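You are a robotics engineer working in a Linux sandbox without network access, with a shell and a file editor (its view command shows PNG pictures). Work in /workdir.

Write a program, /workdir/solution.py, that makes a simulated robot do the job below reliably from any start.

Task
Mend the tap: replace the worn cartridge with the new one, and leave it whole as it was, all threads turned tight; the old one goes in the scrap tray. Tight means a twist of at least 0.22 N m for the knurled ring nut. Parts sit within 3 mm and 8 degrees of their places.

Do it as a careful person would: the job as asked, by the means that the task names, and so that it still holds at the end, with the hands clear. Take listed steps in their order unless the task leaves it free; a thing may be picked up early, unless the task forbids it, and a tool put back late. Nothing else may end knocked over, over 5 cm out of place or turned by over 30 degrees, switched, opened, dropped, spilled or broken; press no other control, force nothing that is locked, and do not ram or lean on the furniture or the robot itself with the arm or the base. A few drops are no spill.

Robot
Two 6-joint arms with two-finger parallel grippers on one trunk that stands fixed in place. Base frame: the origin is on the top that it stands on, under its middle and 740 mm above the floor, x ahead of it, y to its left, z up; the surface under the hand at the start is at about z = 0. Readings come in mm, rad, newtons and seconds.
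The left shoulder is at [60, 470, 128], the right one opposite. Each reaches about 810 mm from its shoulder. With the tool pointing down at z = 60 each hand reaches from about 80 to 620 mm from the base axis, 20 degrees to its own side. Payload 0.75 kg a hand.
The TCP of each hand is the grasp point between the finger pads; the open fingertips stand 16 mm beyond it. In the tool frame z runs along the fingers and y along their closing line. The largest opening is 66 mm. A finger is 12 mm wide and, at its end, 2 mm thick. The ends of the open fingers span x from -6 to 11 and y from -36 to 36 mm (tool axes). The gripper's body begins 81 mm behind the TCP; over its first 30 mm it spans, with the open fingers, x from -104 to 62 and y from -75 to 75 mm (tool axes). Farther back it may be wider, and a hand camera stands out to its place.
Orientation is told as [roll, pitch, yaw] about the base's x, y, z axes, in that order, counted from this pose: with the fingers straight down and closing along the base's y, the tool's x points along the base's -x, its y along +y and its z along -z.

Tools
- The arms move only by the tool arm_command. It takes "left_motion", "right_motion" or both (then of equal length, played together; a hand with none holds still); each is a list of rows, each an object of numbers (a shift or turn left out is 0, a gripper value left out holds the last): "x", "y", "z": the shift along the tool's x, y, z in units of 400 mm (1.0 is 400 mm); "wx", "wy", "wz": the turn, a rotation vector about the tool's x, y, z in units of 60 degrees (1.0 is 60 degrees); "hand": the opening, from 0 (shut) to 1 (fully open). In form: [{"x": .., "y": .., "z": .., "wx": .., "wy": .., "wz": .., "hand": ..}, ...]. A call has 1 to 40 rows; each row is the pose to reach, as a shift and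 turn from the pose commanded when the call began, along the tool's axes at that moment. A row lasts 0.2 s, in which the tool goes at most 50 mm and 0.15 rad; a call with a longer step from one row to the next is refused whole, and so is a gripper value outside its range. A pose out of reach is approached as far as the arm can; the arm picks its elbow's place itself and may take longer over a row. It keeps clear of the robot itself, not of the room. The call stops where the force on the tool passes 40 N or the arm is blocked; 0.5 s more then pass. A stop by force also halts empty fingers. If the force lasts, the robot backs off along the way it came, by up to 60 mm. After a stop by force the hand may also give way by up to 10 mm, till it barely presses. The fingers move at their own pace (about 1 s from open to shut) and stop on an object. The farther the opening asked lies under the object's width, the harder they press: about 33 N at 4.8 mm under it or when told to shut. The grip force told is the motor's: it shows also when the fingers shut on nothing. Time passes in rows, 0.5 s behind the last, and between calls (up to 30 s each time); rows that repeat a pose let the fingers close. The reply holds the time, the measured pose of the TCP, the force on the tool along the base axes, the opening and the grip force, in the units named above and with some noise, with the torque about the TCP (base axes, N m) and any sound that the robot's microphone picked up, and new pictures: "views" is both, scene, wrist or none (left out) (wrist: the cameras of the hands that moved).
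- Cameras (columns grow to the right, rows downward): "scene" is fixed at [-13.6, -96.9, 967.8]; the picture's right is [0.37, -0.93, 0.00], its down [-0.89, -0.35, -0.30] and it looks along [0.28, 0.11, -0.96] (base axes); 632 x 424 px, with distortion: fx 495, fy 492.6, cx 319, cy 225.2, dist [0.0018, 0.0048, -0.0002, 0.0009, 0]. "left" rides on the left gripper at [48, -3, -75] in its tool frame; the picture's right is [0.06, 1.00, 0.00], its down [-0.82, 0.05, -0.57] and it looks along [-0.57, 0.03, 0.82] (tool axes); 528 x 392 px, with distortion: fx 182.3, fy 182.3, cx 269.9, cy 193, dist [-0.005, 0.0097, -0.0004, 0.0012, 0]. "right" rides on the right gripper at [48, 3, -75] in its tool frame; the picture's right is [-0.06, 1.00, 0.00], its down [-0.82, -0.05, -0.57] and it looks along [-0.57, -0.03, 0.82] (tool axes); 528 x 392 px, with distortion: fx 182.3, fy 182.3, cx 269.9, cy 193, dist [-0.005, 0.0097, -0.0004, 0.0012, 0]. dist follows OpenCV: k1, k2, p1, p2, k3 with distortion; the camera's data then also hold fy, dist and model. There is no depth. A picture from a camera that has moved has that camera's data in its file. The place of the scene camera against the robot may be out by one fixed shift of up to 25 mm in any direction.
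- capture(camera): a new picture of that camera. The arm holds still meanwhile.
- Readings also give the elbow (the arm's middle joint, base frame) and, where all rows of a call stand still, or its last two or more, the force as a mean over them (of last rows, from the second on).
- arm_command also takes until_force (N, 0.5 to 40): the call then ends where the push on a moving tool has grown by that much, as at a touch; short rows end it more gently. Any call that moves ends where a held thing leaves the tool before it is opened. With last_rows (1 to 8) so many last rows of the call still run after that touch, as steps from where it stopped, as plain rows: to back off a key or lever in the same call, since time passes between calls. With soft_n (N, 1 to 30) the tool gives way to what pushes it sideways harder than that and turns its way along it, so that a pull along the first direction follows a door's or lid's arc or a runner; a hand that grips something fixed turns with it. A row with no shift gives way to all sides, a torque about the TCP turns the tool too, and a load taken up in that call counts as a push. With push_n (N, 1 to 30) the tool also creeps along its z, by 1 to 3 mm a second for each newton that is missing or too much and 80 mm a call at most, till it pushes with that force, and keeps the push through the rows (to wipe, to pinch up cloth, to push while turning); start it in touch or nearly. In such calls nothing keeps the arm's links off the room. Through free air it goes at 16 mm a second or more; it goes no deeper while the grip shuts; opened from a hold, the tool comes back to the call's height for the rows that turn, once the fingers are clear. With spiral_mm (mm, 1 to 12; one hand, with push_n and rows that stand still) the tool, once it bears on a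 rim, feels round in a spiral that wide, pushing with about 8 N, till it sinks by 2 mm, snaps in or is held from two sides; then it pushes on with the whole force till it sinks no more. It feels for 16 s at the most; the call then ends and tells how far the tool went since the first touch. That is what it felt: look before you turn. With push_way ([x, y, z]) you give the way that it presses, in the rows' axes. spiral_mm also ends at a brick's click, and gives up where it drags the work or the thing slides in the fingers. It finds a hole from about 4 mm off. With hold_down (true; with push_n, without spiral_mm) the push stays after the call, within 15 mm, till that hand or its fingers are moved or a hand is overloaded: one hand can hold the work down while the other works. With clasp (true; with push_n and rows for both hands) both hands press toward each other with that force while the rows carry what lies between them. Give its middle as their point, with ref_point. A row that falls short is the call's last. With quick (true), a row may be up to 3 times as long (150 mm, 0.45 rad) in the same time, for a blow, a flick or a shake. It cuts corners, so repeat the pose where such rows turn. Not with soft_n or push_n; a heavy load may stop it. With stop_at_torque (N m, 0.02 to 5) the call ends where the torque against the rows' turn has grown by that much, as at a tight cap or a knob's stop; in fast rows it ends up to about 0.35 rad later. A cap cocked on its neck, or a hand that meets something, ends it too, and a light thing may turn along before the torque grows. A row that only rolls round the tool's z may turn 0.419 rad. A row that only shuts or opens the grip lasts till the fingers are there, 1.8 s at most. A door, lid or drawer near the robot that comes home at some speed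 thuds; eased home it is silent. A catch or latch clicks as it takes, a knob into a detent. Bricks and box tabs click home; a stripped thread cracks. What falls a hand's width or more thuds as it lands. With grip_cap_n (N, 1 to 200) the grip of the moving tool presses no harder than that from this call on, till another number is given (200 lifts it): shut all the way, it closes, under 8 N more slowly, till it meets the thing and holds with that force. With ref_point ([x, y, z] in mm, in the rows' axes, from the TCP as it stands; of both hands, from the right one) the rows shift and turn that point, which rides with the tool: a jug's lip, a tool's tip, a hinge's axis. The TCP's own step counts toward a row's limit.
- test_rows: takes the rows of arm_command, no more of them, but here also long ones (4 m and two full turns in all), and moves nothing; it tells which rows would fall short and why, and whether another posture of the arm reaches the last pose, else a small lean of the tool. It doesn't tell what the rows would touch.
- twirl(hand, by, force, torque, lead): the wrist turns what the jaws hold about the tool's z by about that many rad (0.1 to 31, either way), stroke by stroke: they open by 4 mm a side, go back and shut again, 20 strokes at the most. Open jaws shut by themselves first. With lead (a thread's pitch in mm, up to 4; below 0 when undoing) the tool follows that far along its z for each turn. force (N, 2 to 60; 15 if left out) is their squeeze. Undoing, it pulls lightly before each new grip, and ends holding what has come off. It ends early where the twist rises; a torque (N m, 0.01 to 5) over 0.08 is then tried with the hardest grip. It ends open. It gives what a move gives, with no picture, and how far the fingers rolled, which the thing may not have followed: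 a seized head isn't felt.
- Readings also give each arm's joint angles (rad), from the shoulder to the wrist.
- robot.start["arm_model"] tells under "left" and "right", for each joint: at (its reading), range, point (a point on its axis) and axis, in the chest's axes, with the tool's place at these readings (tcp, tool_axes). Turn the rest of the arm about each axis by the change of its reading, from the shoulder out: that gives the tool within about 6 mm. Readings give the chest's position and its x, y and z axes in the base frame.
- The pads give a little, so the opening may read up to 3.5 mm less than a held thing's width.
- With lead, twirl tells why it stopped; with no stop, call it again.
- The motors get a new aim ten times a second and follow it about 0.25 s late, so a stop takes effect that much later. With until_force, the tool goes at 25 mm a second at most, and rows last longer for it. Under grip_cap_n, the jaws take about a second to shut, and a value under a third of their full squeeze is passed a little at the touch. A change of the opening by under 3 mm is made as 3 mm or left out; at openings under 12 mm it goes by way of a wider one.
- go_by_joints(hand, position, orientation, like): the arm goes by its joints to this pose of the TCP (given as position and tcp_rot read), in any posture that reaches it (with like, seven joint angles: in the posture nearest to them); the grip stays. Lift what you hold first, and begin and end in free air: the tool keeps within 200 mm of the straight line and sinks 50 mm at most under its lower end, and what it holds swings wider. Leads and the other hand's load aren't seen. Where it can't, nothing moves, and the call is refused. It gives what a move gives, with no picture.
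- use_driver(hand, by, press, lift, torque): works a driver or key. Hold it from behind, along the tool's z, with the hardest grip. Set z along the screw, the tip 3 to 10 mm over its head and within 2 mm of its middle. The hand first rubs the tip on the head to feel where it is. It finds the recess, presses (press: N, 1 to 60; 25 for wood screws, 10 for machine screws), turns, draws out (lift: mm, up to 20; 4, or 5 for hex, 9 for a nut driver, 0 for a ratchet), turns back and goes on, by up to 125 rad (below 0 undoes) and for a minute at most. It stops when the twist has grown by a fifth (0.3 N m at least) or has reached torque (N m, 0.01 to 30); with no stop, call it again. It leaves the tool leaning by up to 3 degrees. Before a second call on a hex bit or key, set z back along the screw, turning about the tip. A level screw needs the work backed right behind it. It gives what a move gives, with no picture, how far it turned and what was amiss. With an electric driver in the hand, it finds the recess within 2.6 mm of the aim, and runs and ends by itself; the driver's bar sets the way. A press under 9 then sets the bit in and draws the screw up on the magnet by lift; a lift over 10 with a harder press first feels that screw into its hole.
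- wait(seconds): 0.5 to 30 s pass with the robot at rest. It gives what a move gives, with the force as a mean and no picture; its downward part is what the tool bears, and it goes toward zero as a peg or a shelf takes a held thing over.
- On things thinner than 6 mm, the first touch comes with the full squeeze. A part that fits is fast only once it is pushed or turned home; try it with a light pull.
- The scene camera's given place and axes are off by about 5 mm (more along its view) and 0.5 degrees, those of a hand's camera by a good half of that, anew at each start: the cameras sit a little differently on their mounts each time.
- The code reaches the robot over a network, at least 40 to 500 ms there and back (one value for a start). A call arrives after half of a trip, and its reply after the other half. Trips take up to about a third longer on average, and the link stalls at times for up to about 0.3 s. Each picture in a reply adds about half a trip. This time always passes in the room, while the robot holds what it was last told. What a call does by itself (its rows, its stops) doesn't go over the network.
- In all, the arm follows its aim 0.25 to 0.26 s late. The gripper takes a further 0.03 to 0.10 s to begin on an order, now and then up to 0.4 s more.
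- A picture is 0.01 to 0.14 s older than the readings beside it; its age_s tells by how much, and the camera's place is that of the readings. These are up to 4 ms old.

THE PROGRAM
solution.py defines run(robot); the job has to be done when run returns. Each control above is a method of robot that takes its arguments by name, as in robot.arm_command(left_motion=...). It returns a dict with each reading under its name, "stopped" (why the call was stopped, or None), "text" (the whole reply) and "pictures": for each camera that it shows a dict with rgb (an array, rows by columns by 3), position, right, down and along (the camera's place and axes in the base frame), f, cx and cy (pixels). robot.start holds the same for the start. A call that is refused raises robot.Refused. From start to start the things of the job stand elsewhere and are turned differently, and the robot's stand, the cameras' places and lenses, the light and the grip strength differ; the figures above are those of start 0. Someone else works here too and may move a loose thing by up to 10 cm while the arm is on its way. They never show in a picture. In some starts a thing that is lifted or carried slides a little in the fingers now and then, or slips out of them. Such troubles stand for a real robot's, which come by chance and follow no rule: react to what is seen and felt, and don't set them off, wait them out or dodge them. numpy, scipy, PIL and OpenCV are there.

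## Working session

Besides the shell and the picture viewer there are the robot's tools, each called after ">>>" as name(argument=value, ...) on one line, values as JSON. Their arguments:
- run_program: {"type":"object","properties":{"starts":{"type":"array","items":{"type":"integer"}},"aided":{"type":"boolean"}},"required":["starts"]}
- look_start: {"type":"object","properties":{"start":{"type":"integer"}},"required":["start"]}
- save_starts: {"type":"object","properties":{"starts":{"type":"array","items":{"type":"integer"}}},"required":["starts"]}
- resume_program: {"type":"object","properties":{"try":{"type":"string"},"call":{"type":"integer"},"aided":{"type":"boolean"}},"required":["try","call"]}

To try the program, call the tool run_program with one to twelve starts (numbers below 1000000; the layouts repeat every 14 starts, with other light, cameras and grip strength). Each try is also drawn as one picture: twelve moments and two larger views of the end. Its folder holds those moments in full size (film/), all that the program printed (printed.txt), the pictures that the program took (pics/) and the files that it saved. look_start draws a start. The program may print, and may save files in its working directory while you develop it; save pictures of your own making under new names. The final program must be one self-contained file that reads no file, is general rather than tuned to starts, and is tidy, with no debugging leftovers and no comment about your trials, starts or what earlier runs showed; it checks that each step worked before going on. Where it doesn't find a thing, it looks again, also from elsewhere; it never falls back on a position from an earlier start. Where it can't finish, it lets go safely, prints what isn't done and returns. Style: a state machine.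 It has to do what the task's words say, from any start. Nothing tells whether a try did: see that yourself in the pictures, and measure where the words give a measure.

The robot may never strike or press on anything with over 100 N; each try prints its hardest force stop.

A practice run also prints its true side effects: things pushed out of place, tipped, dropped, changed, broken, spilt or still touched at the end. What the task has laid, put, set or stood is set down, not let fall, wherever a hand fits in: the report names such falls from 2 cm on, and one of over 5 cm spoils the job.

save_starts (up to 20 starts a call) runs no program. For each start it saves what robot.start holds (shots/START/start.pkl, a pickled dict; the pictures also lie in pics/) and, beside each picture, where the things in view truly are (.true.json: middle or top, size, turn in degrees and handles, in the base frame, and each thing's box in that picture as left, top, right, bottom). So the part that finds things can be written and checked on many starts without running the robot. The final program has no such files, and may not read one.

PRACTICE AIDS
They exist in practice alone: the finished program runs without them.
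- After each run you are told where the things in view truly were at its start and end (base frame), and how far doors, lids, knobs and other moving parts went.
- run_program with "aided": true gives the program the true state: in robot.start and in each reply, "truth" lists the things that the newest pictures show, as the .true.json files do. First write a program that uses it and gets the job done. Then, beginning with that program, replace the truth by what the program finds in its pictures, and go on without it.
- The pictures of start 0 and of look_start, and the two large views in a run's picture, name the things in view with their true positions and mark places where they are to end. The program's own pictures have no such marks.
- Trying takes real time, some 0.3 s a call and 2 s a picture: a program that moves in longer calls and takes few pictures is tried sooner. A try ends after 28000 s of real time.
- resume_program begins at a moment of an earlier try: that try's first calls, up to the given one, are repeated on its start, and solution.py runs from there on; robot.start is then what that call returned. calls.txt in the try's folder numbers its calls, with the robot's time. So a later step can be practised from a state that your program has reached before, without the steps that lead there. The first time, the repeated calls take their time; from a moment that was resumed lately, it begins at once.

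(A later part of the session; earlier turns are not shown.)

View /workdir/v/a.png

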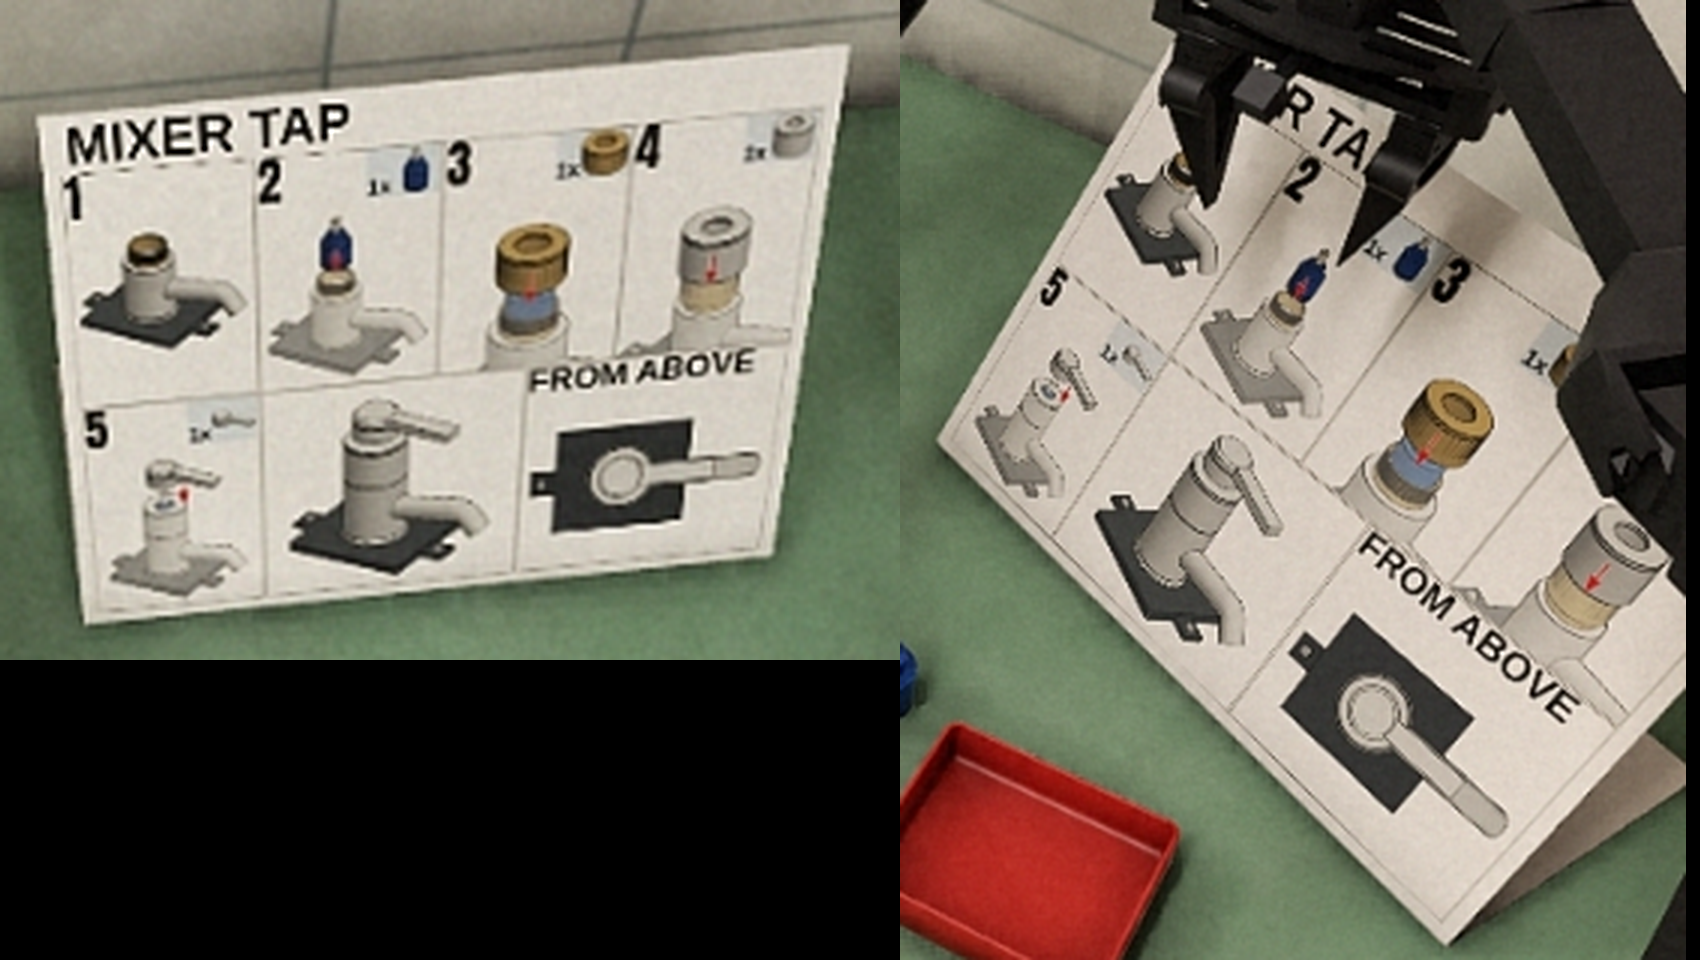

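View /workdir/v/b.png

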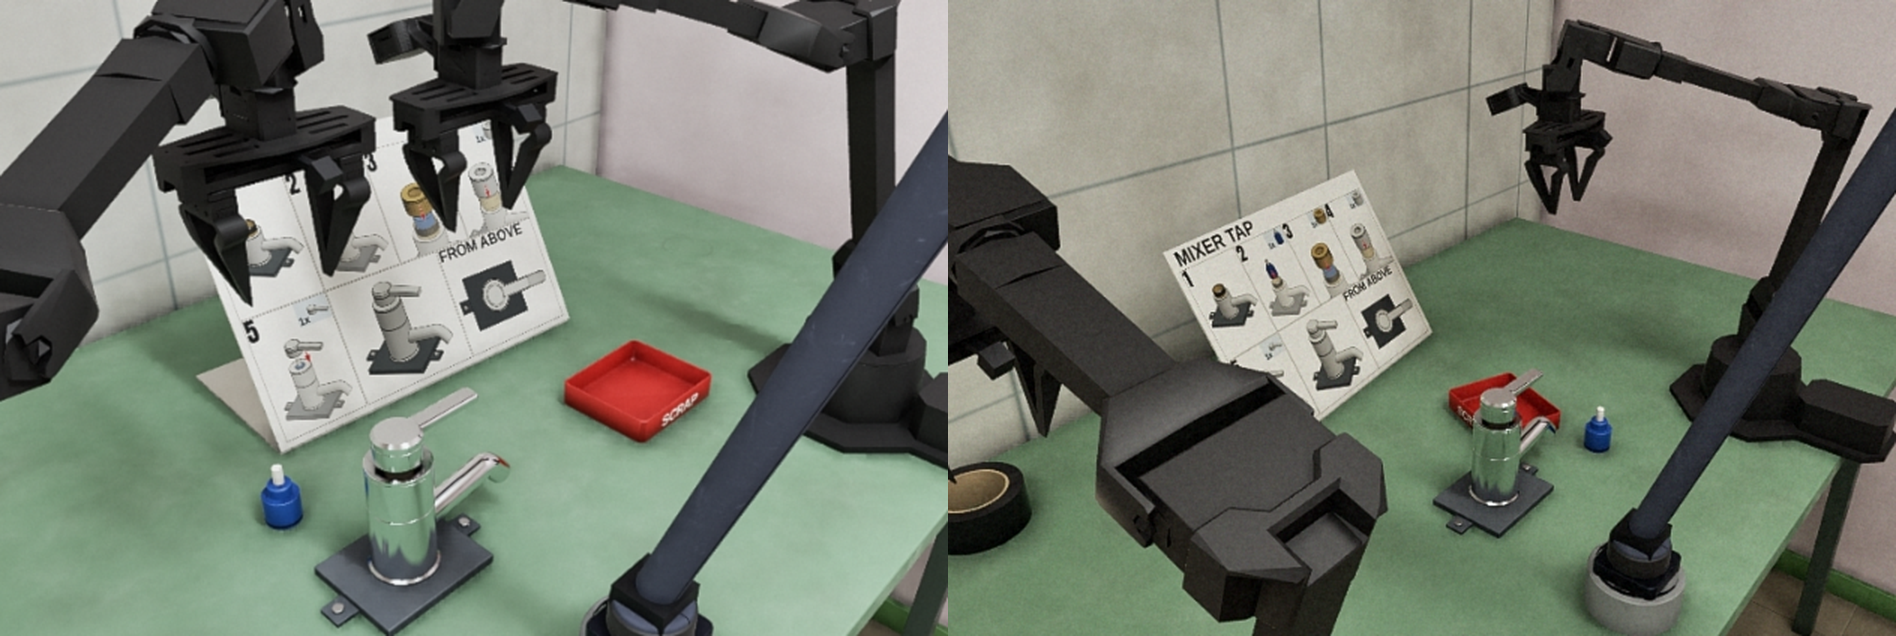

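```bash
cd /workdir; cat > lib.py <<'EOF'
import numpy as np, pickle, json
from scipy.spatial.transform import Rotation as Rot
R0=np.diag([-1.,1,-1])
def rpy2R(r): return Rot.from_euler('xyz',r).as_matrix()@R0
def R2rpy(R): return Rot.from_matrix(R@R0).as_euler('xyz')
def down(yaw=0,pitch=0,roll=0):
    return rpy2R(np.radians([roll,pitch,yaw]))
def rv(R): return Rot.from_matrix(R).as_rotvec()
def Rv(v): return Rot.from_rotvec(v).as_matrix()
np.set_printoptions(precision=2,suppress=True,linewidth=200)
class X:
    def __init__(s,robot):
        s.r=robot; s.last=robot.start; s.log=[]; s.n=0
        s.cmd={h:(s.p(h),s.R(h)) for h in('left','right')}
    def p(s,h): return np.array(s.last[h+'_position'],float)
    def R(s,h): return rpy2R(s.last[h+'_tcp_rot'])
    def F(s,h): return np.array(s.last[h+'_contact_force'],float)
    def call(s,name,**k):
        r=getattr(s.r,name)(**k)
        s.last={**s.last,**r}; s.reply=r
        return r
    def st(s,h,tag=''):
        L=s.last
        print(tag,h,'t',L['t'],'p',s.p(h),'rpy',np.degrees(L[h+'_tcp_rot']),'F',L[h+'_contact_force'],'T',L[h+'_wrist_torque'],'gap',L[h+'_finger_gap'],L[h+'_finger_force'],'stop',s.reply.get('stopped') if hasattr(s,'reply') else None)
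    def rows(s,d,w,n,hand=None,hold=0):
        out=[]
        for i in list(range(1,n+1))+[n]*hold:
            f=i/n
            row=dict(zip(('x','y','z','wx','wy','wz'),[float(v) for v in list(d*f/400)+list(w*f/np.radians(60))]))
            if hand is not None: row['hand']=float(hand)
            out.append(row)
        return out
    def rel(s,h,dp=(0,0,0),dw=(0,0,0),step=30,hand=None,hold=0,**k):
        p,R=s.cmd[h]
        dp=np.array(dp,float);dw=np.array(dw,float)
        n=max(1,int(np.ceil(max(np.linalg.norm(dp)/step,np.linalg.norm(dw)/0.13))))
        r=s.call('arm_command',**{h+'_motion':s.rows(R.T@dp,R.T@dw,n,hand,hold)},**k)
        s.cmd[h]=(p+dp,Rv(dw)@R)
        if r['stopped']: s.cmd[h]=(s.p(h),s.R(h))
        return r
    def to(s,h,p,R=None,**k):
        p0,R_=s.cmd[h]
        if R is None: R=R_
        return s.rel(h,np.array(p,float)-p0,rv(R@R_.T),**k)
    def fine(s,h,p,R,it=3):
        for i in range(it):
            s.rel(h,np.array(p)-s.p(h),rv(R@s.R(h).T),hold=1)
    def grip(s,h,mm,**k):
        return s.call('arm_command',**{h+'_motion':[{'hand':float(np.clip(mm/66,0,1))}]},**k)
    def cap(s,c,tag=''):
        r=s.call('capture',camera=c)
        e={k:v for k,v in s.last.items() if k not in('pictures','arm_model')}
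        e['pic']=r['pictures'][c]; e['cam']=c; e['tag']=tag
        s.log.append(e); return e['pic']
    def save(s,name='log.pkl'):
        pickle.dump(s.log,open(name,'wb'))
EOF
cat > solution.py <<'EOF'
import sys,os
sys.path.insert(0,'/workdir')
from lib import *
def run(robot):
    print(os.getcwd(), [a for a in dir(robot) if not a.startswith('_')])
    x=X(robot)
    print(robot.start.get('truth'))
    x.to('right',[330,-330,300],down(0)); x.st('right')
    print(x.reply['text']); print(x.reply.keys())
    h='left'
    x.to(h,[215,50,230],down(0)); x.st(h); x.cap(h); print(x.reply['text']); print(x.reply.keys())
    x.to(h,[215,50,180],down(0)); x.st(h); x.cap(h)
    x.to(h,[190,50,175],down(0)); x.st(h); x.cap(h)
    x.to(h,[215,50,180],down(-90)); x.st(h); x.cap(h)
    x.to(h,[215,100,180],down(-90)); x.st(h); x.cap(h)
    x.to(h,[215,130,120],down(-90)); x.st(h); x.cap(h)
    x.to(h,[215,130,200],down(-90)); x.st(h)
    x.to(h,[325,1,200],down(-45)); x.st(h); x.cap(h)
    x.to(h,[325,1,90],down(-45)); x.st(h); x.cap(h)
    x.to(h,[325,1,55],down(-45)); x.st(h); x.cap(h)
    x.to(h,[305,21,55],down(-45)); x.st(h); x.cap(h)
    x.to(h,[325,1,200],down(-45)); x.st(h)
    x.to(h,[300,300,250],down(0)); x.st(h)
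    h='right'
    x.to(h,[430,-120,230],down(-20,-20)); x.st(h); x.cap(h)
    x.cap('scene')
    x.save()
EOF
```

```text
(no output)
```

>>> run_program(starts=[0], aided=true)

```text
start 0: the program ran to its end; ended at 24 s after 27 calls; force stops 0; side effects: none; picture: runs/003_start0/film.png
truly, at the start (base frame, mm): new cartridge middle [325.0, 1.0, 31.0], turned 120.0 degrees; chrome shroud middle [215.0, 50.0, 99.0], turned -90.0 degrees; tap lever middle [215.0, 18.0, 137.0], turned -90.0 degrees; scrap tray top [212.0, -259.0, 4.0], turned -172.0 degrees; scrap tray middle [212.0, -259.0, 15.0], turned -172.0 degrees; mixer tap leaflet middle [569.0, -110.0, 133.0], turned -110.0 degrees
truly, at the end (base frame, mm): new cartridge middle [325.0, 1.0, 31.0], turned 120.0 degrees; chrome shroud middle [215.0, 50.0, 99.0], turned -90.0 degrees; tap lever middle [215.0, 18.0, 137.0], turned -90.0 degrees; scrap tray top [212.0, -259.0, 4.0], turned -172.0 degrees; mixer tap leaflet middle [569.0, -110.0, 133.0], turned -110.0 degrees; scrap tray middle [212.0, -259.0, 15.0], turned -172.0 degrees
.487, 0.002, 1.803, 0.478]
right_elbow: [74.0, -462.8, 433.1]
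right joints allow a turn about the tool's z of: [2.443, -3.491]
chest position: [-0.1, 0.0, 128.0]
chest axes: [[1.0, 0.0, 0.0], [0.0, 1.0, 0.0], [0.0, 0.0, 1.0]]
dict_keys(['stopped', 'text', 't', 'left_position', 'left_tcp_rot', 'left_contact_force', 'left_wrist_torque', 'left_finger_gap', 'left_finger_force', 'left_joint angles', 'left_elbow', 'right_position', 'right_tcp_rot', 'right_contact_force', 'right_wrist_torque', 'right_finger_gap', 'right_finger_force', 'right_joint angles', 'right_elbow', "right joints allow a turn about the tool's z of", 'chest position', 'chest axes', 'truth', 'pictures'])
 left t 3.1 p [216.9  51.8 236.5] rpy [-0.52 -0.29  0.11] F [0.2, -0.6, 3.6] T [0.24, 0.04, -0.02] gap 66.0 0.1 stop None
taken
dict_keys(['stopped', 'text', 'taken', 'truth', 'pictures'])
 left t 4.2 p [217.2  51.7 181.7] rpy [0.17 0.   0.11] F [1.4, -6.1, 3.1] T [0.17, -0.01, 0.03] gap 66.0 0.1 stop None
 left t 5.0 p [191.9  49.8 170. ] rpy [ 0.97  0.23 -0.11] F [3.8, -11.3, 1.9] T [0.18, 0.08, 0.0] gap 66.0 0.0 stop None
 left t 8.3 p [213.6  50.7 181.4] rpy [  0.11   0.   -90.13] F [-4.4, 9.4, -3.4] T [-0.22, -0.1, -0.01] gap 66.0 0.0 stop None
 left t 9.3 p [213.4  98.3 176.6] rpy [ -0.17   0.63 -90.07] F [3.4, -8.9, 2.2] T [0.17, 0.1, -0.02] gap 66.0 0.0 stop None
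 left t 10.6 p [214.6 129.6 117.1] rpy [ -0.17   0.63 -90.07] F [4.0, -8.6, 0.5] T [0.17, 0.04, 0.02] gap 66.0 0.0 stop None
 left t 11.8 p [216.3 133.8 191.3] rpy [ -0.4    0.86 -90.18] F [0.0, -1.1, -3.5] T [-0.16, -0.11, -0.02] gap 66.0 0.0 stop None
 left t 13.8 p [324.1   3.  200.2] rpy [  0.    -0.11 -45.38] F [-7.5, 12.4, -4.6] T [-0.12, -0.07, 0.01] gap 66.0 0.0 stop None
 left t 15.2 p [325.8   0.5  83.3] rpy [  0.17   0.52 -45.21] F [5.0, -9.8, 1.2] T [0.15, 0.08, 0.01] gap 66.0 0.1 stop None
 left t 16.3 p [325.8   0.8  59.2] rpy [ -0.11  -0.4  -45.21] F [2.2, -2.9, 2.5] T [0.18, 0.06, -0.01] gap 66.0 0.0 stop None
 left t 17.1 p [306.6  21.1  44.4] rpy [  0.29   0.92 -45.32] F [6.7, -11.3, -0.7] T [0.16, 0.05, -0.04] gap 66.0 0.0 stop None
 left t 19.0 p [326.3  -0.2 200.4] rpy [  0.    -0.17 -45.21] F [-4.7, 8.7, -3.3] T [-0.13, -0.08, 0.0] gap 66.0 0.0 stop None
 left t 21.8 p [302.9 297.3 247.3] rpy [-0.57 -0.11 -0.23] F [5.2, -3.7, 3.5] T [-0.11, -0.2, 0.03] gap 66.0 0.1 stop None
 right t 24.3 p [ 426.4 -119.4  229.8] rpy [  0.11 -19.71 -19.88] F [-7.8, -9.1, -5.4] T [0.18, -0.11, 0.03] gap 66.0 0.0 stop None
```

```bash
cd /workdir; ls runs/003_start0 runs/003_start0/pics; head -c 2500 runs/003_start0/printed.txt; cat runs/003_start0/calls.txt | head -8
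cat > mont.py <<'EOF'
import sys,glob
from PIL import Image,ImageDraw
def mont(files,out,cols=3,scale=1.0,crop=None):
    ims=[]
    for f in files:
        im=Image.open(f).convert('RGB') if isinstance(f,str) else Image.fromarray(f)
        if crop: im=im.crop(crop)
        im=im.resize((int(im.width*scale),int(im.height*scale)),Image.LANCZOS)
        if isinstance(f,str): ImageDraw.Draw(im).text((2,2),f.split('/')[-1],fill=(255,255,0))
        ims.append(im)
    w=max(i.width for i in ims);h=max(i.height for i in ims)
    cols=min(cols,len(ims))
    W=Image.new('RGB',(w*cols,h*((len(ims)+cols-1)//cols)))
    for j,im in enumerate(ims): W.paste(im,((j%cols)*w,(j//cols)*h))
    W.save(out)
if __name__=='__main__':
    cols=int(sys.argv[1]);scale=float(sys.argv[2]);crop=None if sys.argv[3]=='-' else tuple(map(int,sys.argv[3].split(',')))
    mont(sys.argv[4:],'/workdir/v/a.png',cols,scale,crop)
EOF
python3 mont.py 3 1 - runs/003_start0/pics/*_left.png runs/003_start0/pics/*_right.png
```

```text
runs/003_start0:
calls.txt
film
film.png
log.pkl
pics
printed.txt
solution.py

runs/003_start0/pics:
000_left.json
000_left.png
000_right.json
000_right.png
000_scene.json
000_scene.png
003_left.json
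003_left.png
005_left.json
005_left.png
008_left.json
008_left.png
010_left.json
010_left.png
012_left.json
012_left.png
015_left.json
015_left.png
018_left.json
018_left.png
020_left.json
020_left.png
023_left.json
023_left.png
025_left.json
025_left.png
030_right.json
030_right.png
031_scene.json
031_scene.png
/workdir/runs/003_start0 ['Refused', 'start']
[{'name': 'new cartridge', 'centre': [325.0, 1.0, 31.0], 'size': [35.0, 35.0, 62.0], 'yaw': 120.0, 'tilt': 0, 'foot_top_z': [0.0, 62.0]}, {'name': 'chrome shroud', 'centre': [215.0, 50.0, 99.0], 'size': [57.0, 57.0, 42.0], 'yaw': -90.0, 'tilt': 0, 'foot_top_z': [78.0, 120.0]}, {'name': 'tap lever', 'centre': [215.0, 18.0, 137.0], 'size': [105.0, 42.0, 25.0], 'yaw': -90.0, 'tilt': 0, 'foot_top_z': [124.0, 149.0]}, {'name': 'scrap tray', 'top': [212.0, -259.0, 4.0], 'size': [124.0, 104.0], 'yaw': -172.0}, {'name': 'scrap tray', 'centre': [212.0, -259.0, 15.0], 'size': [130.0, 110.0, 30.0], 'yaw': -172.0, 'tilt': 0, 'foot_top_z': [0.0, 30.0]}, {'name': 'mixer tap leaflet', 'centre': [569.0, -110.0, 133.0], 'size': [420.0, 193.0, 265.0], 'yaw': -110.0, 'tilt': 0, 'foot_top_z': [0.0, 265.0]}]
 right t 1.8 p [ 333.3 -328.6  301.3] rpy [-0.11  0.23 -0.11] F [5.4, 2.8, 3.4] T [0.08, -0.3, -0.05] gap 66.0 0.0 stop None
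t: 1.8
left_position: [271.7, 97.0, 289.3]
left_tcp_rot: [0.016, 0.009, -0.003]
left_contact_force: [-3.8, 6.5, -5.7]
left_wrist_torque: [-0.18, -0.19, 0.02]
left_finger_gap: 66.0
left_finger_force: 0.1
left_joint angles: [1.054, 0.307, 0.0, 0.948, 0.0, 1.904, 1.049]
left_elbow: [133.0, 341.8, 396.0]
right_position: [333.3, -328.6, 301.3]
right_tcp_rot: [-0.002, 0.004, -0.002]
right_contact_force: [5.4, 2.8, 3.4]
right_wrist_torque: [0.08, -0.3, -0.05]
right_finger_gap: 66.0
right_finger_force: 0.0
right_joint angles: [0.478, -0.143, 0.0, 1.487, 0.002, 1.803, 0.478]
right_elbow: [74.0, -462.8, 433.1]
right joints allow a turn about the tool's z of: [2.443, -3.491]
chest position: [-0.1, 0.0, 128.0]
chest axes: [[1.0, 0.0, 0.0], [0.0, 1.0, 0.0], [0.0, 0.0, 1.0]]
dict_keys(['stopped', 'text', 't', 'left_position', 'left_tcp_rot', 'left_contact_force', 'left_wrist_torque', 'left_finger_gap', 'left_finger_force', 'left_joint angles', 'left_elbow', 'right_position', 'right_tcp_rot', 'right_contact_force', 'right_wrist_torque', 'right_finger_gap', 'right_finger_force', 'right_joint angles', 'right_elbow', "right joints allow a turn about the tool's z of", 'chest position', 'chest axes', 'truth', 'pictures'])
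 left t 3.1 p [216.9  51.8 236.5] rpy [-0.52 -0.29  0.11] F [0.2, -0.6, 3.6] T [0.24, 0.04, -0.02] gap 66.0 0.1 stop None
taken
dict_keys(['stopped', 'text', 'taken', 'truth', 'pictures'])
 left t 4.2 p [217.2  51.7 181.7] rpy [0.17 0.   0.11] F [1.4, -6.1, 3.1] T [0.17, -0.01, 0.03] gap 66.0 0.1 stop None
1 1.8 s arm_command
2 3.1 s arm_command
3 3.2 s capture
4 4.2 s arm_command
5 4.2 s capture
6 5.0 s arm_command
7 5.1 s capture
8 8.3 s arm_command
```

View /workdir/v/a.png

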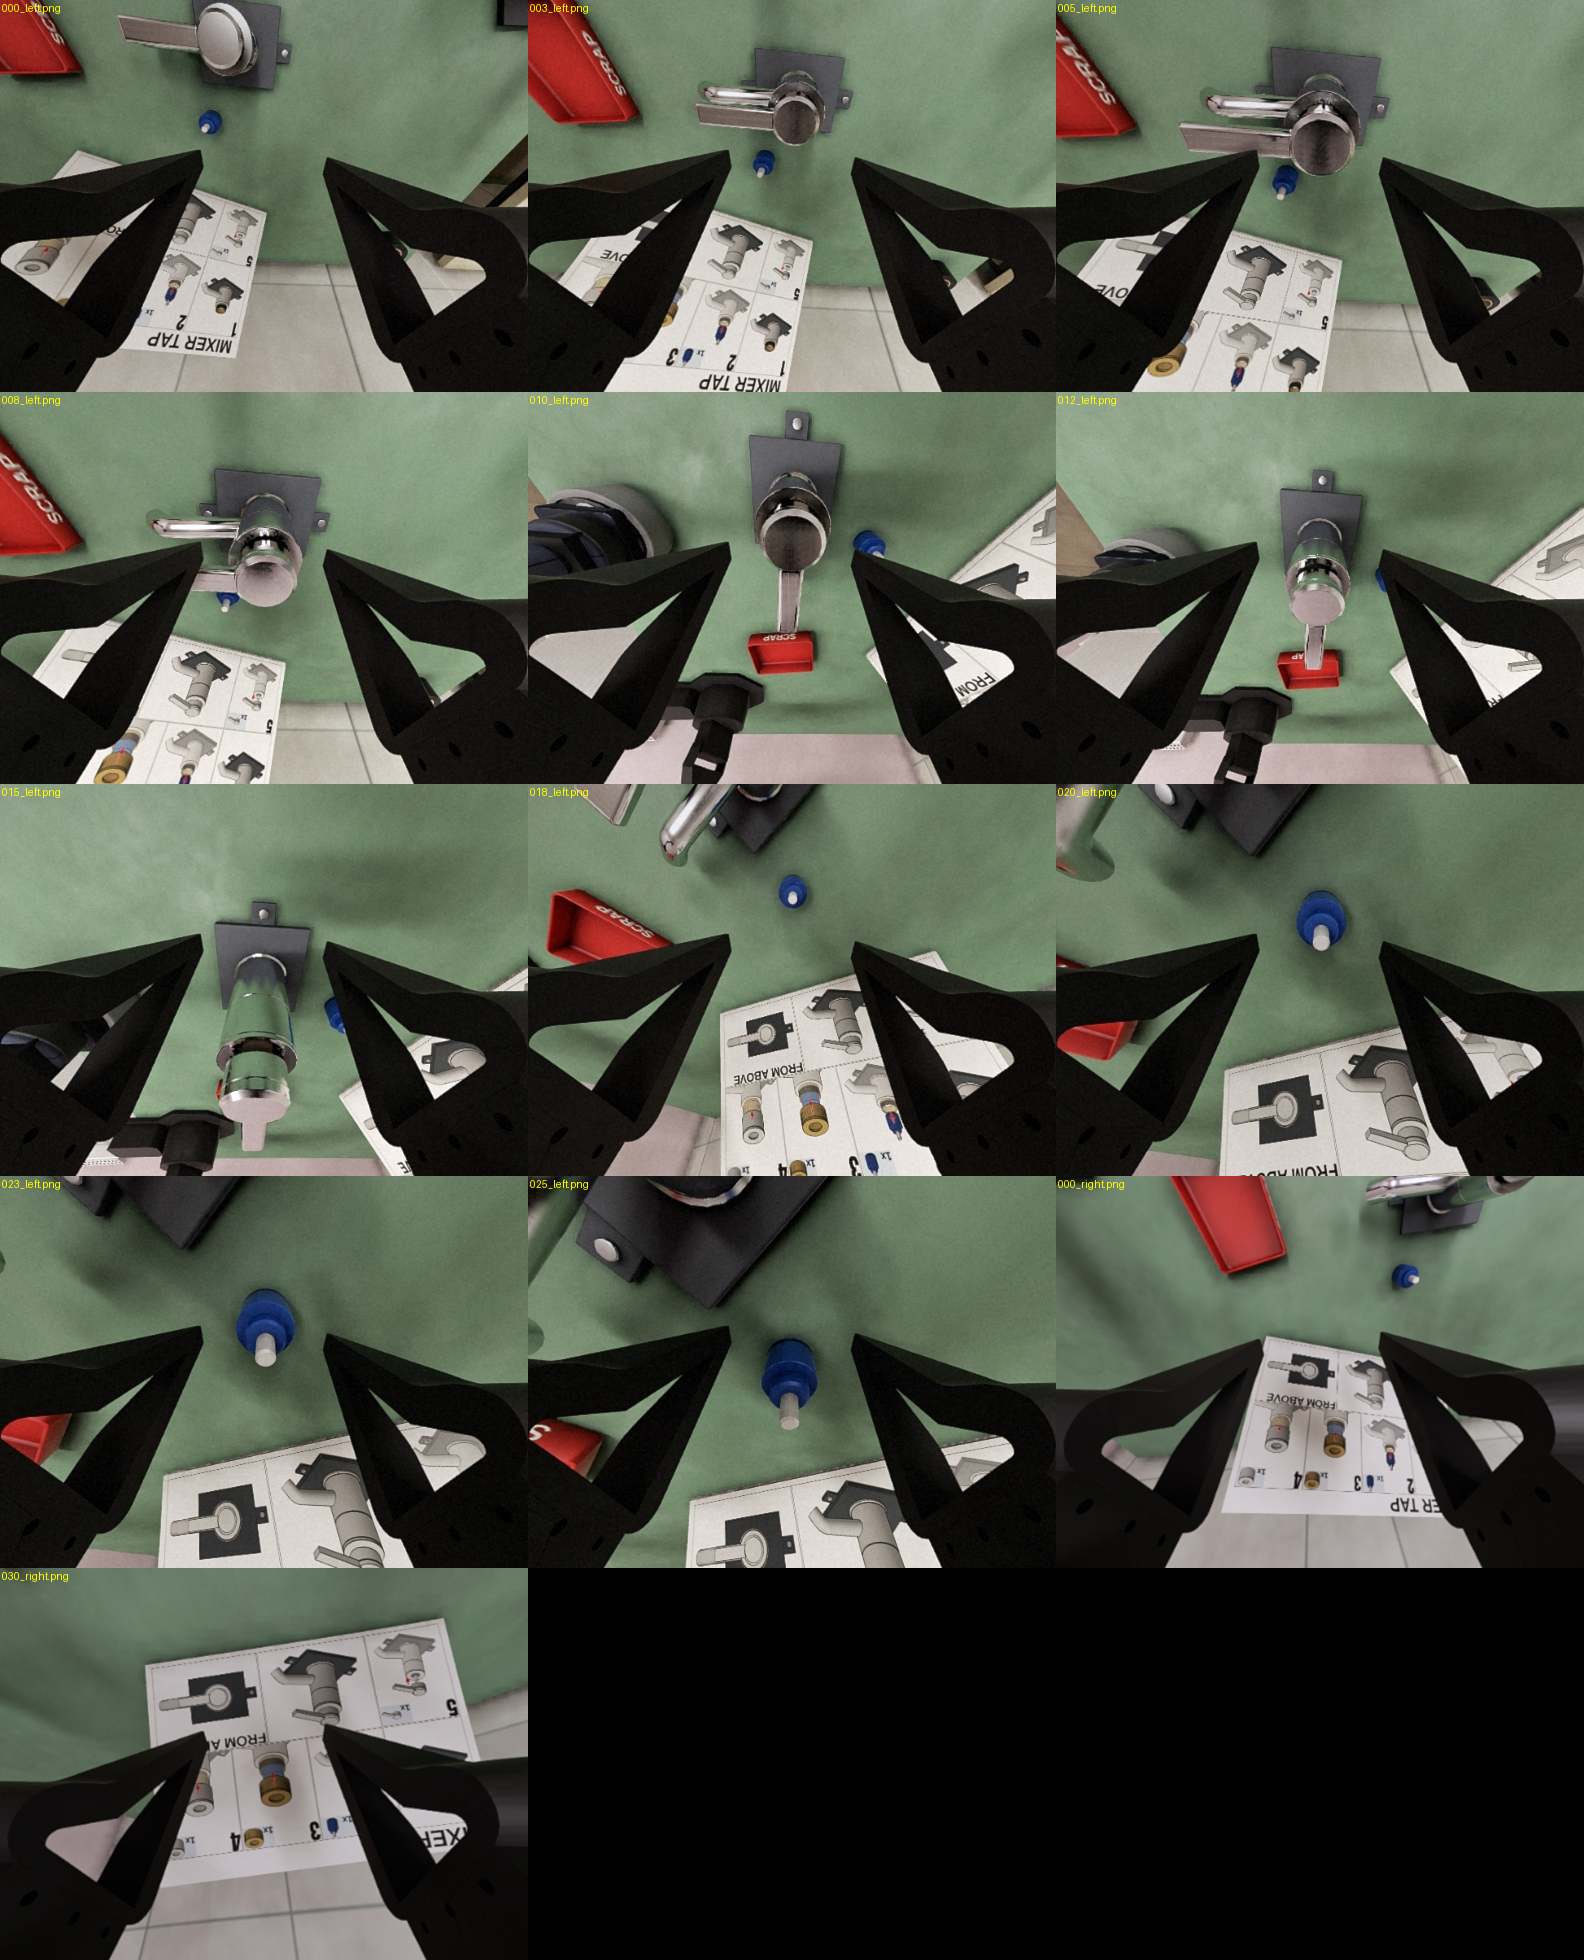

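```bash
cd /workdir; python3 - <<'EOF'
from PIL import Image
from mont import mont
import numpy as np
P='runs/003_start0/pics/'
L=[('005',(110,20,350,200)),('008',(120,50,360,230)),('010',(150,10,390,190)),('015',(150,100,390,280)),('025',(40,0,280,180)),('025',(140,120,380,300))]
mont([np.array(Image.open(P+n+'_left.png').convert('RGB').crop(b)) for n,b in L],'v/a.png',3,2.7)
EOF
```

```text
(no output)
```

View /workdir/v/a.png

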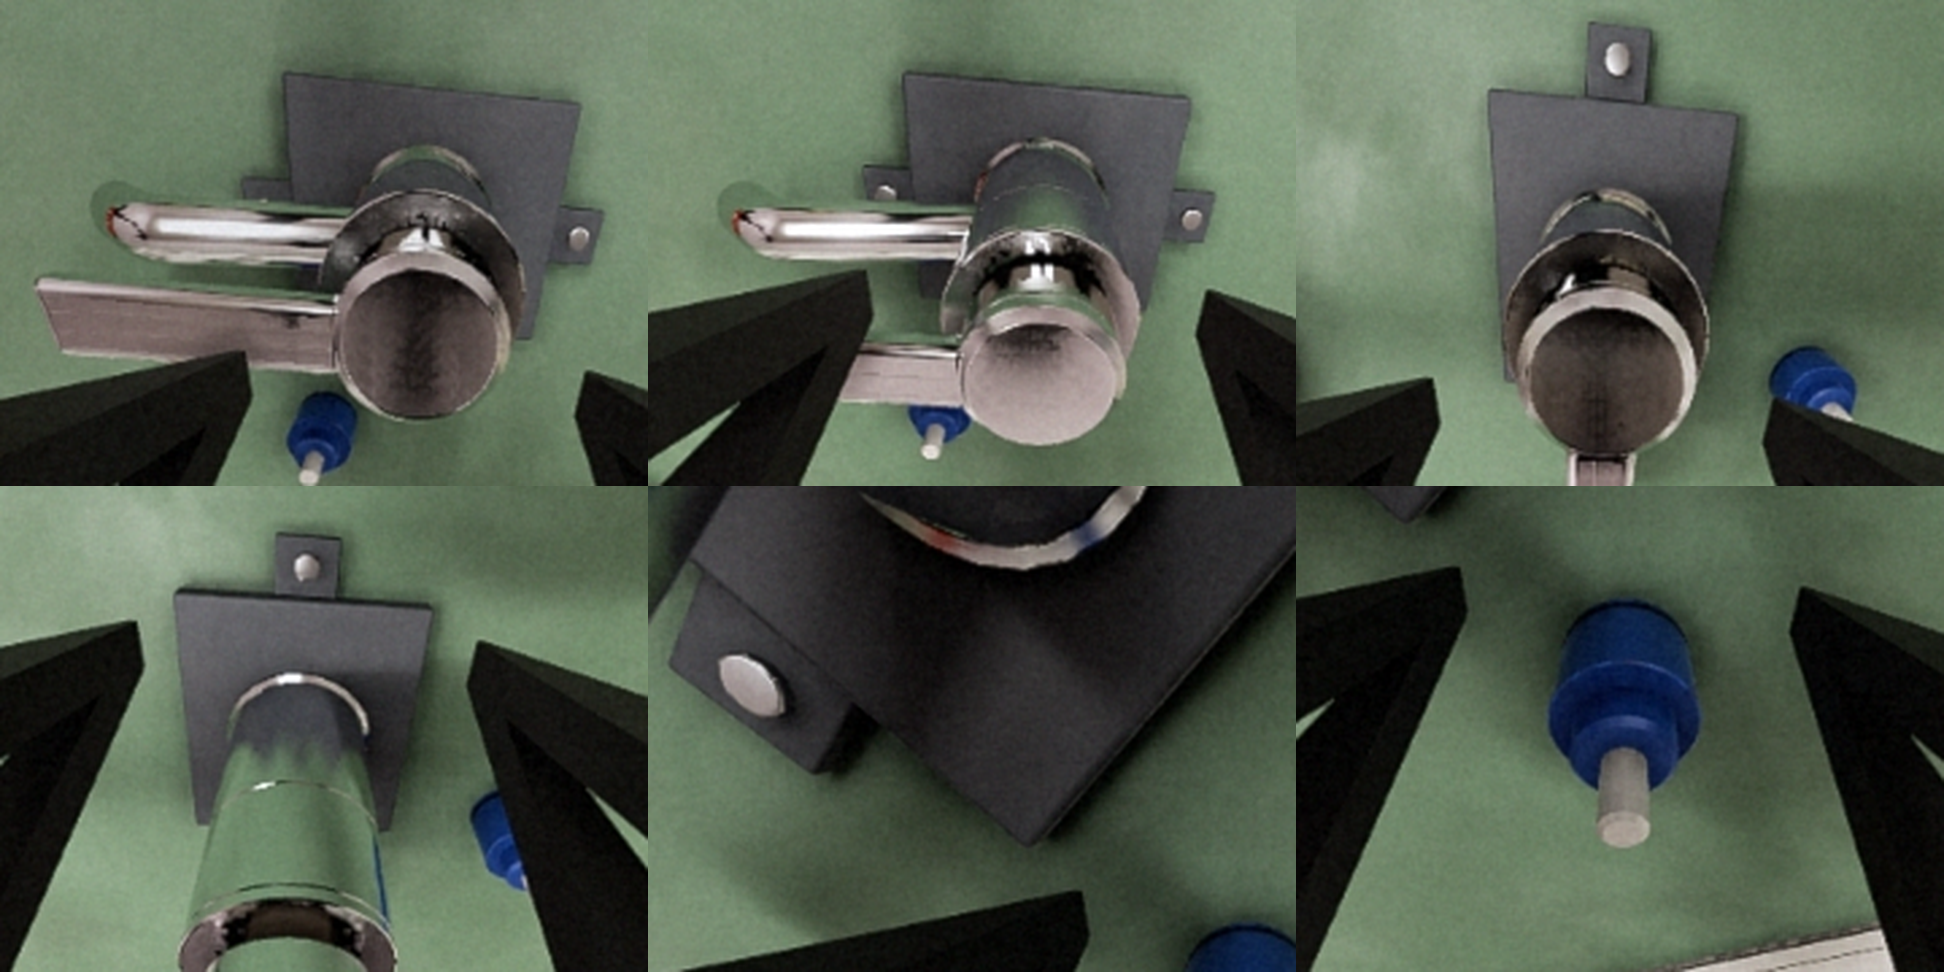

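```bash
cd /workdir; cat > ba0.py <<'EOF'
from lib import *
from scipy.optimize import least_squares
import cv2
def camload(f):
    j=json.load(open(f)); R=np.array([j['right'],j['down'],j['along']]).T
    u,_,vt=np.linalg.svd(R); return np.array(j['position']),u@vt,j
def proj(P,p,R,j):
    K=np.array([[j['f'],0,j['cx']],[0,j['fy'],j['cy']],[0,0,1]])
    return cv2.projectPoints((np.atleast_2d(P)-p)@R,np.zeros(3),np.zeros(3),K,np.array(j['dist'],float))[0][:,0]
D={'005':((110,20),(0,0),dict(mm=(285,73),mp=(580,103),pp=(533,338),sp=(578,237),tmp=(603,210),tpp=(588,265),tmm=(243,180),lev=(420,343),car=(308,477))),
'008':((120,50),(648,0),dict(mm=(905,73),mp=(1190,98),sm=(885,192),sp=(1191,218),tmp=(1214,192),tpp=(1204,242),tmm=(864,168),lev=(1040,385),car=(931,451))),
'010':((150,10),(1296,0),dict(mp=(1489,90),pp=(1738,114),sp=(1617,58),tmp=(1590,22),tpp=(1652,28),lev=(1605,382),mm=(1505,380))),
'015':((150,100),(0,486),dict(mp=(175,596),pp=(432,611),mm=(197,824),pm=(390,830),sp=(307,567),tmp=(275,537),tpp=(341,541),lev=(283,1078))),
'025':((40,0),(648,486),dict(pm=(1030,843),sm=(752,685),tpm=(817,772),tmm=(670,662),car=(1623-1296+648+270,830+324)))}
def model(m):
    a,b,h,tw,tl,th,sy,sh,oy=m
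    M=dict(mm=(-a,-b+oy,h),mp=(-a,b+oy,h),pp=(a,b+oy,h),pm=(a,-b+oy,h),sp=(0,sy+oy,sh),sm=(0,-sy+oy,sh),tmp=(-tw,tl+oy,th),tpp=(tw,tl+oy,th),tmm=(-tw,-tl+oy,th),tpm=(tw,-tl+oy,th),lev=(0,0,149),car=(110,-49,62))
    return {k:np.array(v)+[215,50,0] for k,v in M.items()}
C={k:camload(f'runs/003_start0/pics/{k}_left.json') for k in D}
def res(v):
    M=model(v[:9]);r=[]
    for i,(k,(cr,of,pts)) in enumerate(D.items()):
        p,R,j=C[k]; d=v[9+6*i:15+6*i]
        for n,uv in pts.items():
            r+=list(proj(M[n],p+d[:3],Rv(d[3:])@R,j)[0]-((np.array(uv)-of)/2.7+cr-0.5))
    return np.array(r)
v=np.r_[45,60,8,12,80,5,70,8,0,np.zeros(30)]
s=least_squares(res,v,x_scale='jac',loss='soft_l1');print(s.x[:9],np.std(s.fun));print(s.fun)
for i,k in enumerate(D):
    d=s.x[9+6*i:15+6*i];print(k,d[:3],np.degrees(d[3:]))
EOF
python3 ba0.py
```

```text
[48.6  57.72 13.66 11.6  79.87  9.27 70.89 11.84  1.44] 0.34269894746314783
[-0.17  0.17 -0.34  0.15 -1.02 -0.01  0.25  0.19  0.12  0.07  0.52 -0.38  0.22 -0.61 -0.02 -0.01  0.25  0.33 -0.51  0.03  0.2   0.05  0.48  1.7   0.2   0.02  0.45  0.2  -0.65 -0.3  -0.09 -0.58  0.04
 -0.09 -0.23 -0.26 -0.24 -0.15  0.5   0.18  0.46 -0.2  -0.6   0.03 -0.25  0.37  0.01 -0.04  0.21 -0.21 -0.07 -0.13 -0.03  0.06  0.33 -0.16 -0.16  0.26 -0.09 -0.18  0.3  -0.   -0.33  0.11  0.06  0.04
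  0.06 -0.01  0.12 -0.2  -0.01  0.01 -0.12  0.19 -0.05  0.01]
005 [ 1.65 -1.32  0.37] [ 0.75 -1.51  1.09]
008 [-0.34 -1.17 -1.15] [ 0.73 -2.24  1.09]
010 [ 2.68 -5.76  0.44] [ 0.37 -1.26  1.17]
015 [ 2.94 -7.53  4.32] [ 0.94 -1.3   0.61]
025 [ 1.95  1.56 -1.3 ] [-1.98 -1.43 -0.12]
```

```bash
cd /workdir; cat >> lib.py <<'EOF'
JI=[0,1,3,4,5,6]
class Kin:
    def __init__(s,start,h):
        m=start['arm_model'][h]; c=np.array(start['chest position']); A=np.array(start['chest axes']).T
        s.at=np.array(m['at'])[JI]; s.rng=np.array(m['range'])[JI]
        s.pt=np.array(m['point'])[JI]@A.T+c; s.ax=np.array(m['axis'])[JI]@A.T; s.ax/=np.linalg.norm(s.ax,axis=1)[:,None]
        s.p0=A@np.array(m['tcp'])+c; u,_,vt=np.linalg.svd(A@np.array(m['tool_axes']).T); s.R0=u@vt
    def fk(s,q,jac=False):
        R=np.eye(3);t=np.zeros(3);P=[];A=[]
        for i in range(6):
            P.append(R@s.pt[i]+t);A.append(R@s.ax[i])
            r=Rv(s.ax[i]*(q[i]-s.at[i])); t=t+R@(s.pt[i]-r@s.pt[i]); R=R@r
        p=R@s.p0+t
        if not jac: return p,R@s.R0
        A=np.array(A);return p,R@s.R0,np.vstack([np.cross(A,p-np.array(P)).T,A.T])
    def ik(s,p,R,q):
        q=np.array(q,float)
        for i in range(30):
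            p1,R1,J=s.fk(q,True); e=np.r_[p-p1,rv(R@R1.T)]
            d=np.linalg.solve(J,e); q+=d/max(1,np.abs(d).max()/0.4)
            if np.abs(d).max()<1e-7:break
        return q
EOF
cat > solution.py <<'EOF'
import sys,os
sys.path.insert(0,'/workdir')
from lib import *
def run(robot):
    x=X(robot)
    T={t['name']:t for t in robot.start['truth']}
    tap=np.array(T['chrome shroud']['centre'])
    h='left' if tap[1]>0 else 'right'; o='right' if h=='left' else 'left'
    sg=1 if h=='left' else -1
    x.to(o,[300,-400*sg,300],down(0))
    p=np.array([tap[0],tap[1],200]);R=down(-60*sg)
    r=x.call('go_by_joints',hand=h,position=list(map(float,p)),orientation=list(map(float,R2rpy(R))))
    print(r['text']); x.cmd[h]=(p,R)
    rng=np.random.default_rng(0)
    L=[]
    def rec(tag): L.append((tag,x.cmd[h],{k:v for k,v in x.last.items() if k not in('pictures','arm_model')}))
    rec('gbj')
    x.call('wait',seconds=2);rec('wait')
    for i in range(30):
        x.to(h,p+rng.uniform(-25,25,3),Rv(rng.uniform(-.1,.1,3))@R,step=rng.choice([5,15,40]));rec('rand')
        if i%5==0: x.call('wait',seconds=2);rec('wait')
    for ax in range(3):
        x.to(h,p,R);rec('home')
        for s in (1,-1):
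            for i in range(14):
                x.rel(h,np.eye(3)[ax]*1.5*s);rec(f'ax{ax}')
    pickle.dump((h,{k:v for k,v in robot.start.items() if k!='pictures'},L),open('dyn.pkl','wb'))
EOF
```

```text
(no output)
```

>>> run_program(starts=[0,4], aided=true)

```text
start 0: the program ran to its end; ended at 128 s after 126 calls; force stops 0; side effects: none; picture: runs/004_start0/film.png
truly, at the start (base frame, mm): new cartridge middle [325.0, 1.0, 31.0], turned 120.0 degrees; chrome shroud middle [215.0, 50.0, 99.0], turned -90.0 degrees; tap lever middle [215.0, 18.0, 137.0], turned -90.0 degrees; scrap tray top [212.0, -259.0, 4.0], turned -172.0 degrees; scrap tray middle [212.0, -259.0, 15.0], turned -172.0 degrees; mixer tap leaflet middle [569.0, -110.0, 133.0], turned -110.0 degrees
truly, at the end (base frame, mm): new cartridge middle [325.0, 1.0, 31.0], turned 120.0 degrees; chrome shroud middle [215.0, 50.0, 99.0], turned -90.0 degrees; tap lever middle [215.0, 18.0, 137.0], turned -90.0 degrees; scrap tray top [212.0, -259.0, 4.0], turned -172.0 degrees; scrap tray middle [212.0, -259.0, 15.0], turned -172.0 degrees; mixer tap leaflet middle [569.0, -110.0, 133.0], turned -110.0 degrees
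t: 3.7
left_position: [215.2, 51.0, 197.5]
left_tcp_rot: [0.001, 0.012, -1.042]
left_contact_force: [0.2, -0.7, 3.5]
left_wrist_torque: [0.2, 0.14, -0.01]
left_finger_gap: 66.0
left_finger_force: 0.1
left_joint angles: [1.215, 0.316, 0.0, 1.248, 0.002, 1.592, 0.171]
left_elbow: [112.2, 330.2, 395.0]
right_position: [303.1, -397.9, 300.4]
right_tcp_rot: [0.011, 0.004, -0.002]
right_contact_force: [5.2, 2.2, 4.0]
right_wrist_torque: [-0.07, 0.06, -0.04]
right_finger_gap: 66.0
right_finger_force: 0.1
right_joint angles: [0.279, -0.323, 0.0, 1.662, 0.012, 1.803, 0.283]
right_elbow: [22.8, -481.0, 431.1]
chest position: [-0.1, 0.0, 128.0]
chest axes: [[1.0, 0.0, 0.0], [0.0, 1.0, 0.0], [0.0, 0.0, 1.0]]

start 4: the program ran to its end; ended at 154 s after 126 calls; force stops 0; side effects: none; picture: runs/004_start4/film.png
truly, at the start (base frame, mm): new cartridge middle [277.0, -227.0, 31.0], turned -170.0 degrees; chrome shroud middle [215.0, -50.0, 99.0], turned -90.0 degrees; tap lever middle [215.0, -82.0, 137.0], turned -90.0 degrees; scrap tray top [225.0, -400.0, 4.0], turned -90.0 degrees; scrap tray middle [225.0, -400.0, 15.0], turned -90.0 degrees
truly, at the end (base frame, mm): new cartridge middle [277.0, -227.0, 31.0], turned -170.0 degrees; chrome shroud middle [215.0, -50.0, 99.0], turned -90.0 degrees; tap lever middle [215.0, -82.0, 137.0], turned -90.0 degrees; scrap tray middle [225.0, -400.0, 15.0], turned -90.0 degrees; mixer tap leaflet middle [609.0, -128.0, 133.0], turned -75.0 degrees
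t: 3.6
left_position: [300.8, 401.5, 300.3]
left_tcp_rot: [0.004, 0.0, 0.002]
left_contact_force: [3.8, -1.3, 3.9]
left_wrist_torque: [0.02, 0.22, -0.02]
left_finger_gap: 66.0
left_finger_force: 0.1
left_joint angles: [0.279, -0.33, 0.0, 1.669, -0.003, 1.805, 0.279]
left_elbow: [21.0, 480.9, 430.9]
right_position: [212.5, -53.6, 193.5]
right_tcp_rot: [-0.004, 0.019, 1.049]
right_contact_force: [-3.8, -9.0, -3.0]
right_wrist_torque: [-0.17, 0.14, 0.02]
right_finger_gap: 66.0
right_finger_force: 0.1
right_joint angles: [1.22, 0.307, 0.0, 1.272, 0.0, 1.583, 0.169]
right_elbow: [111.0, -331.1, 396.0]
chest position: [-0.0, 0.1, 127.8]
chest axes: [[1.0, 0.0, 0.0], [0.0, 1.0, 0.0], [0.0, 0.0, 1.0]]
```

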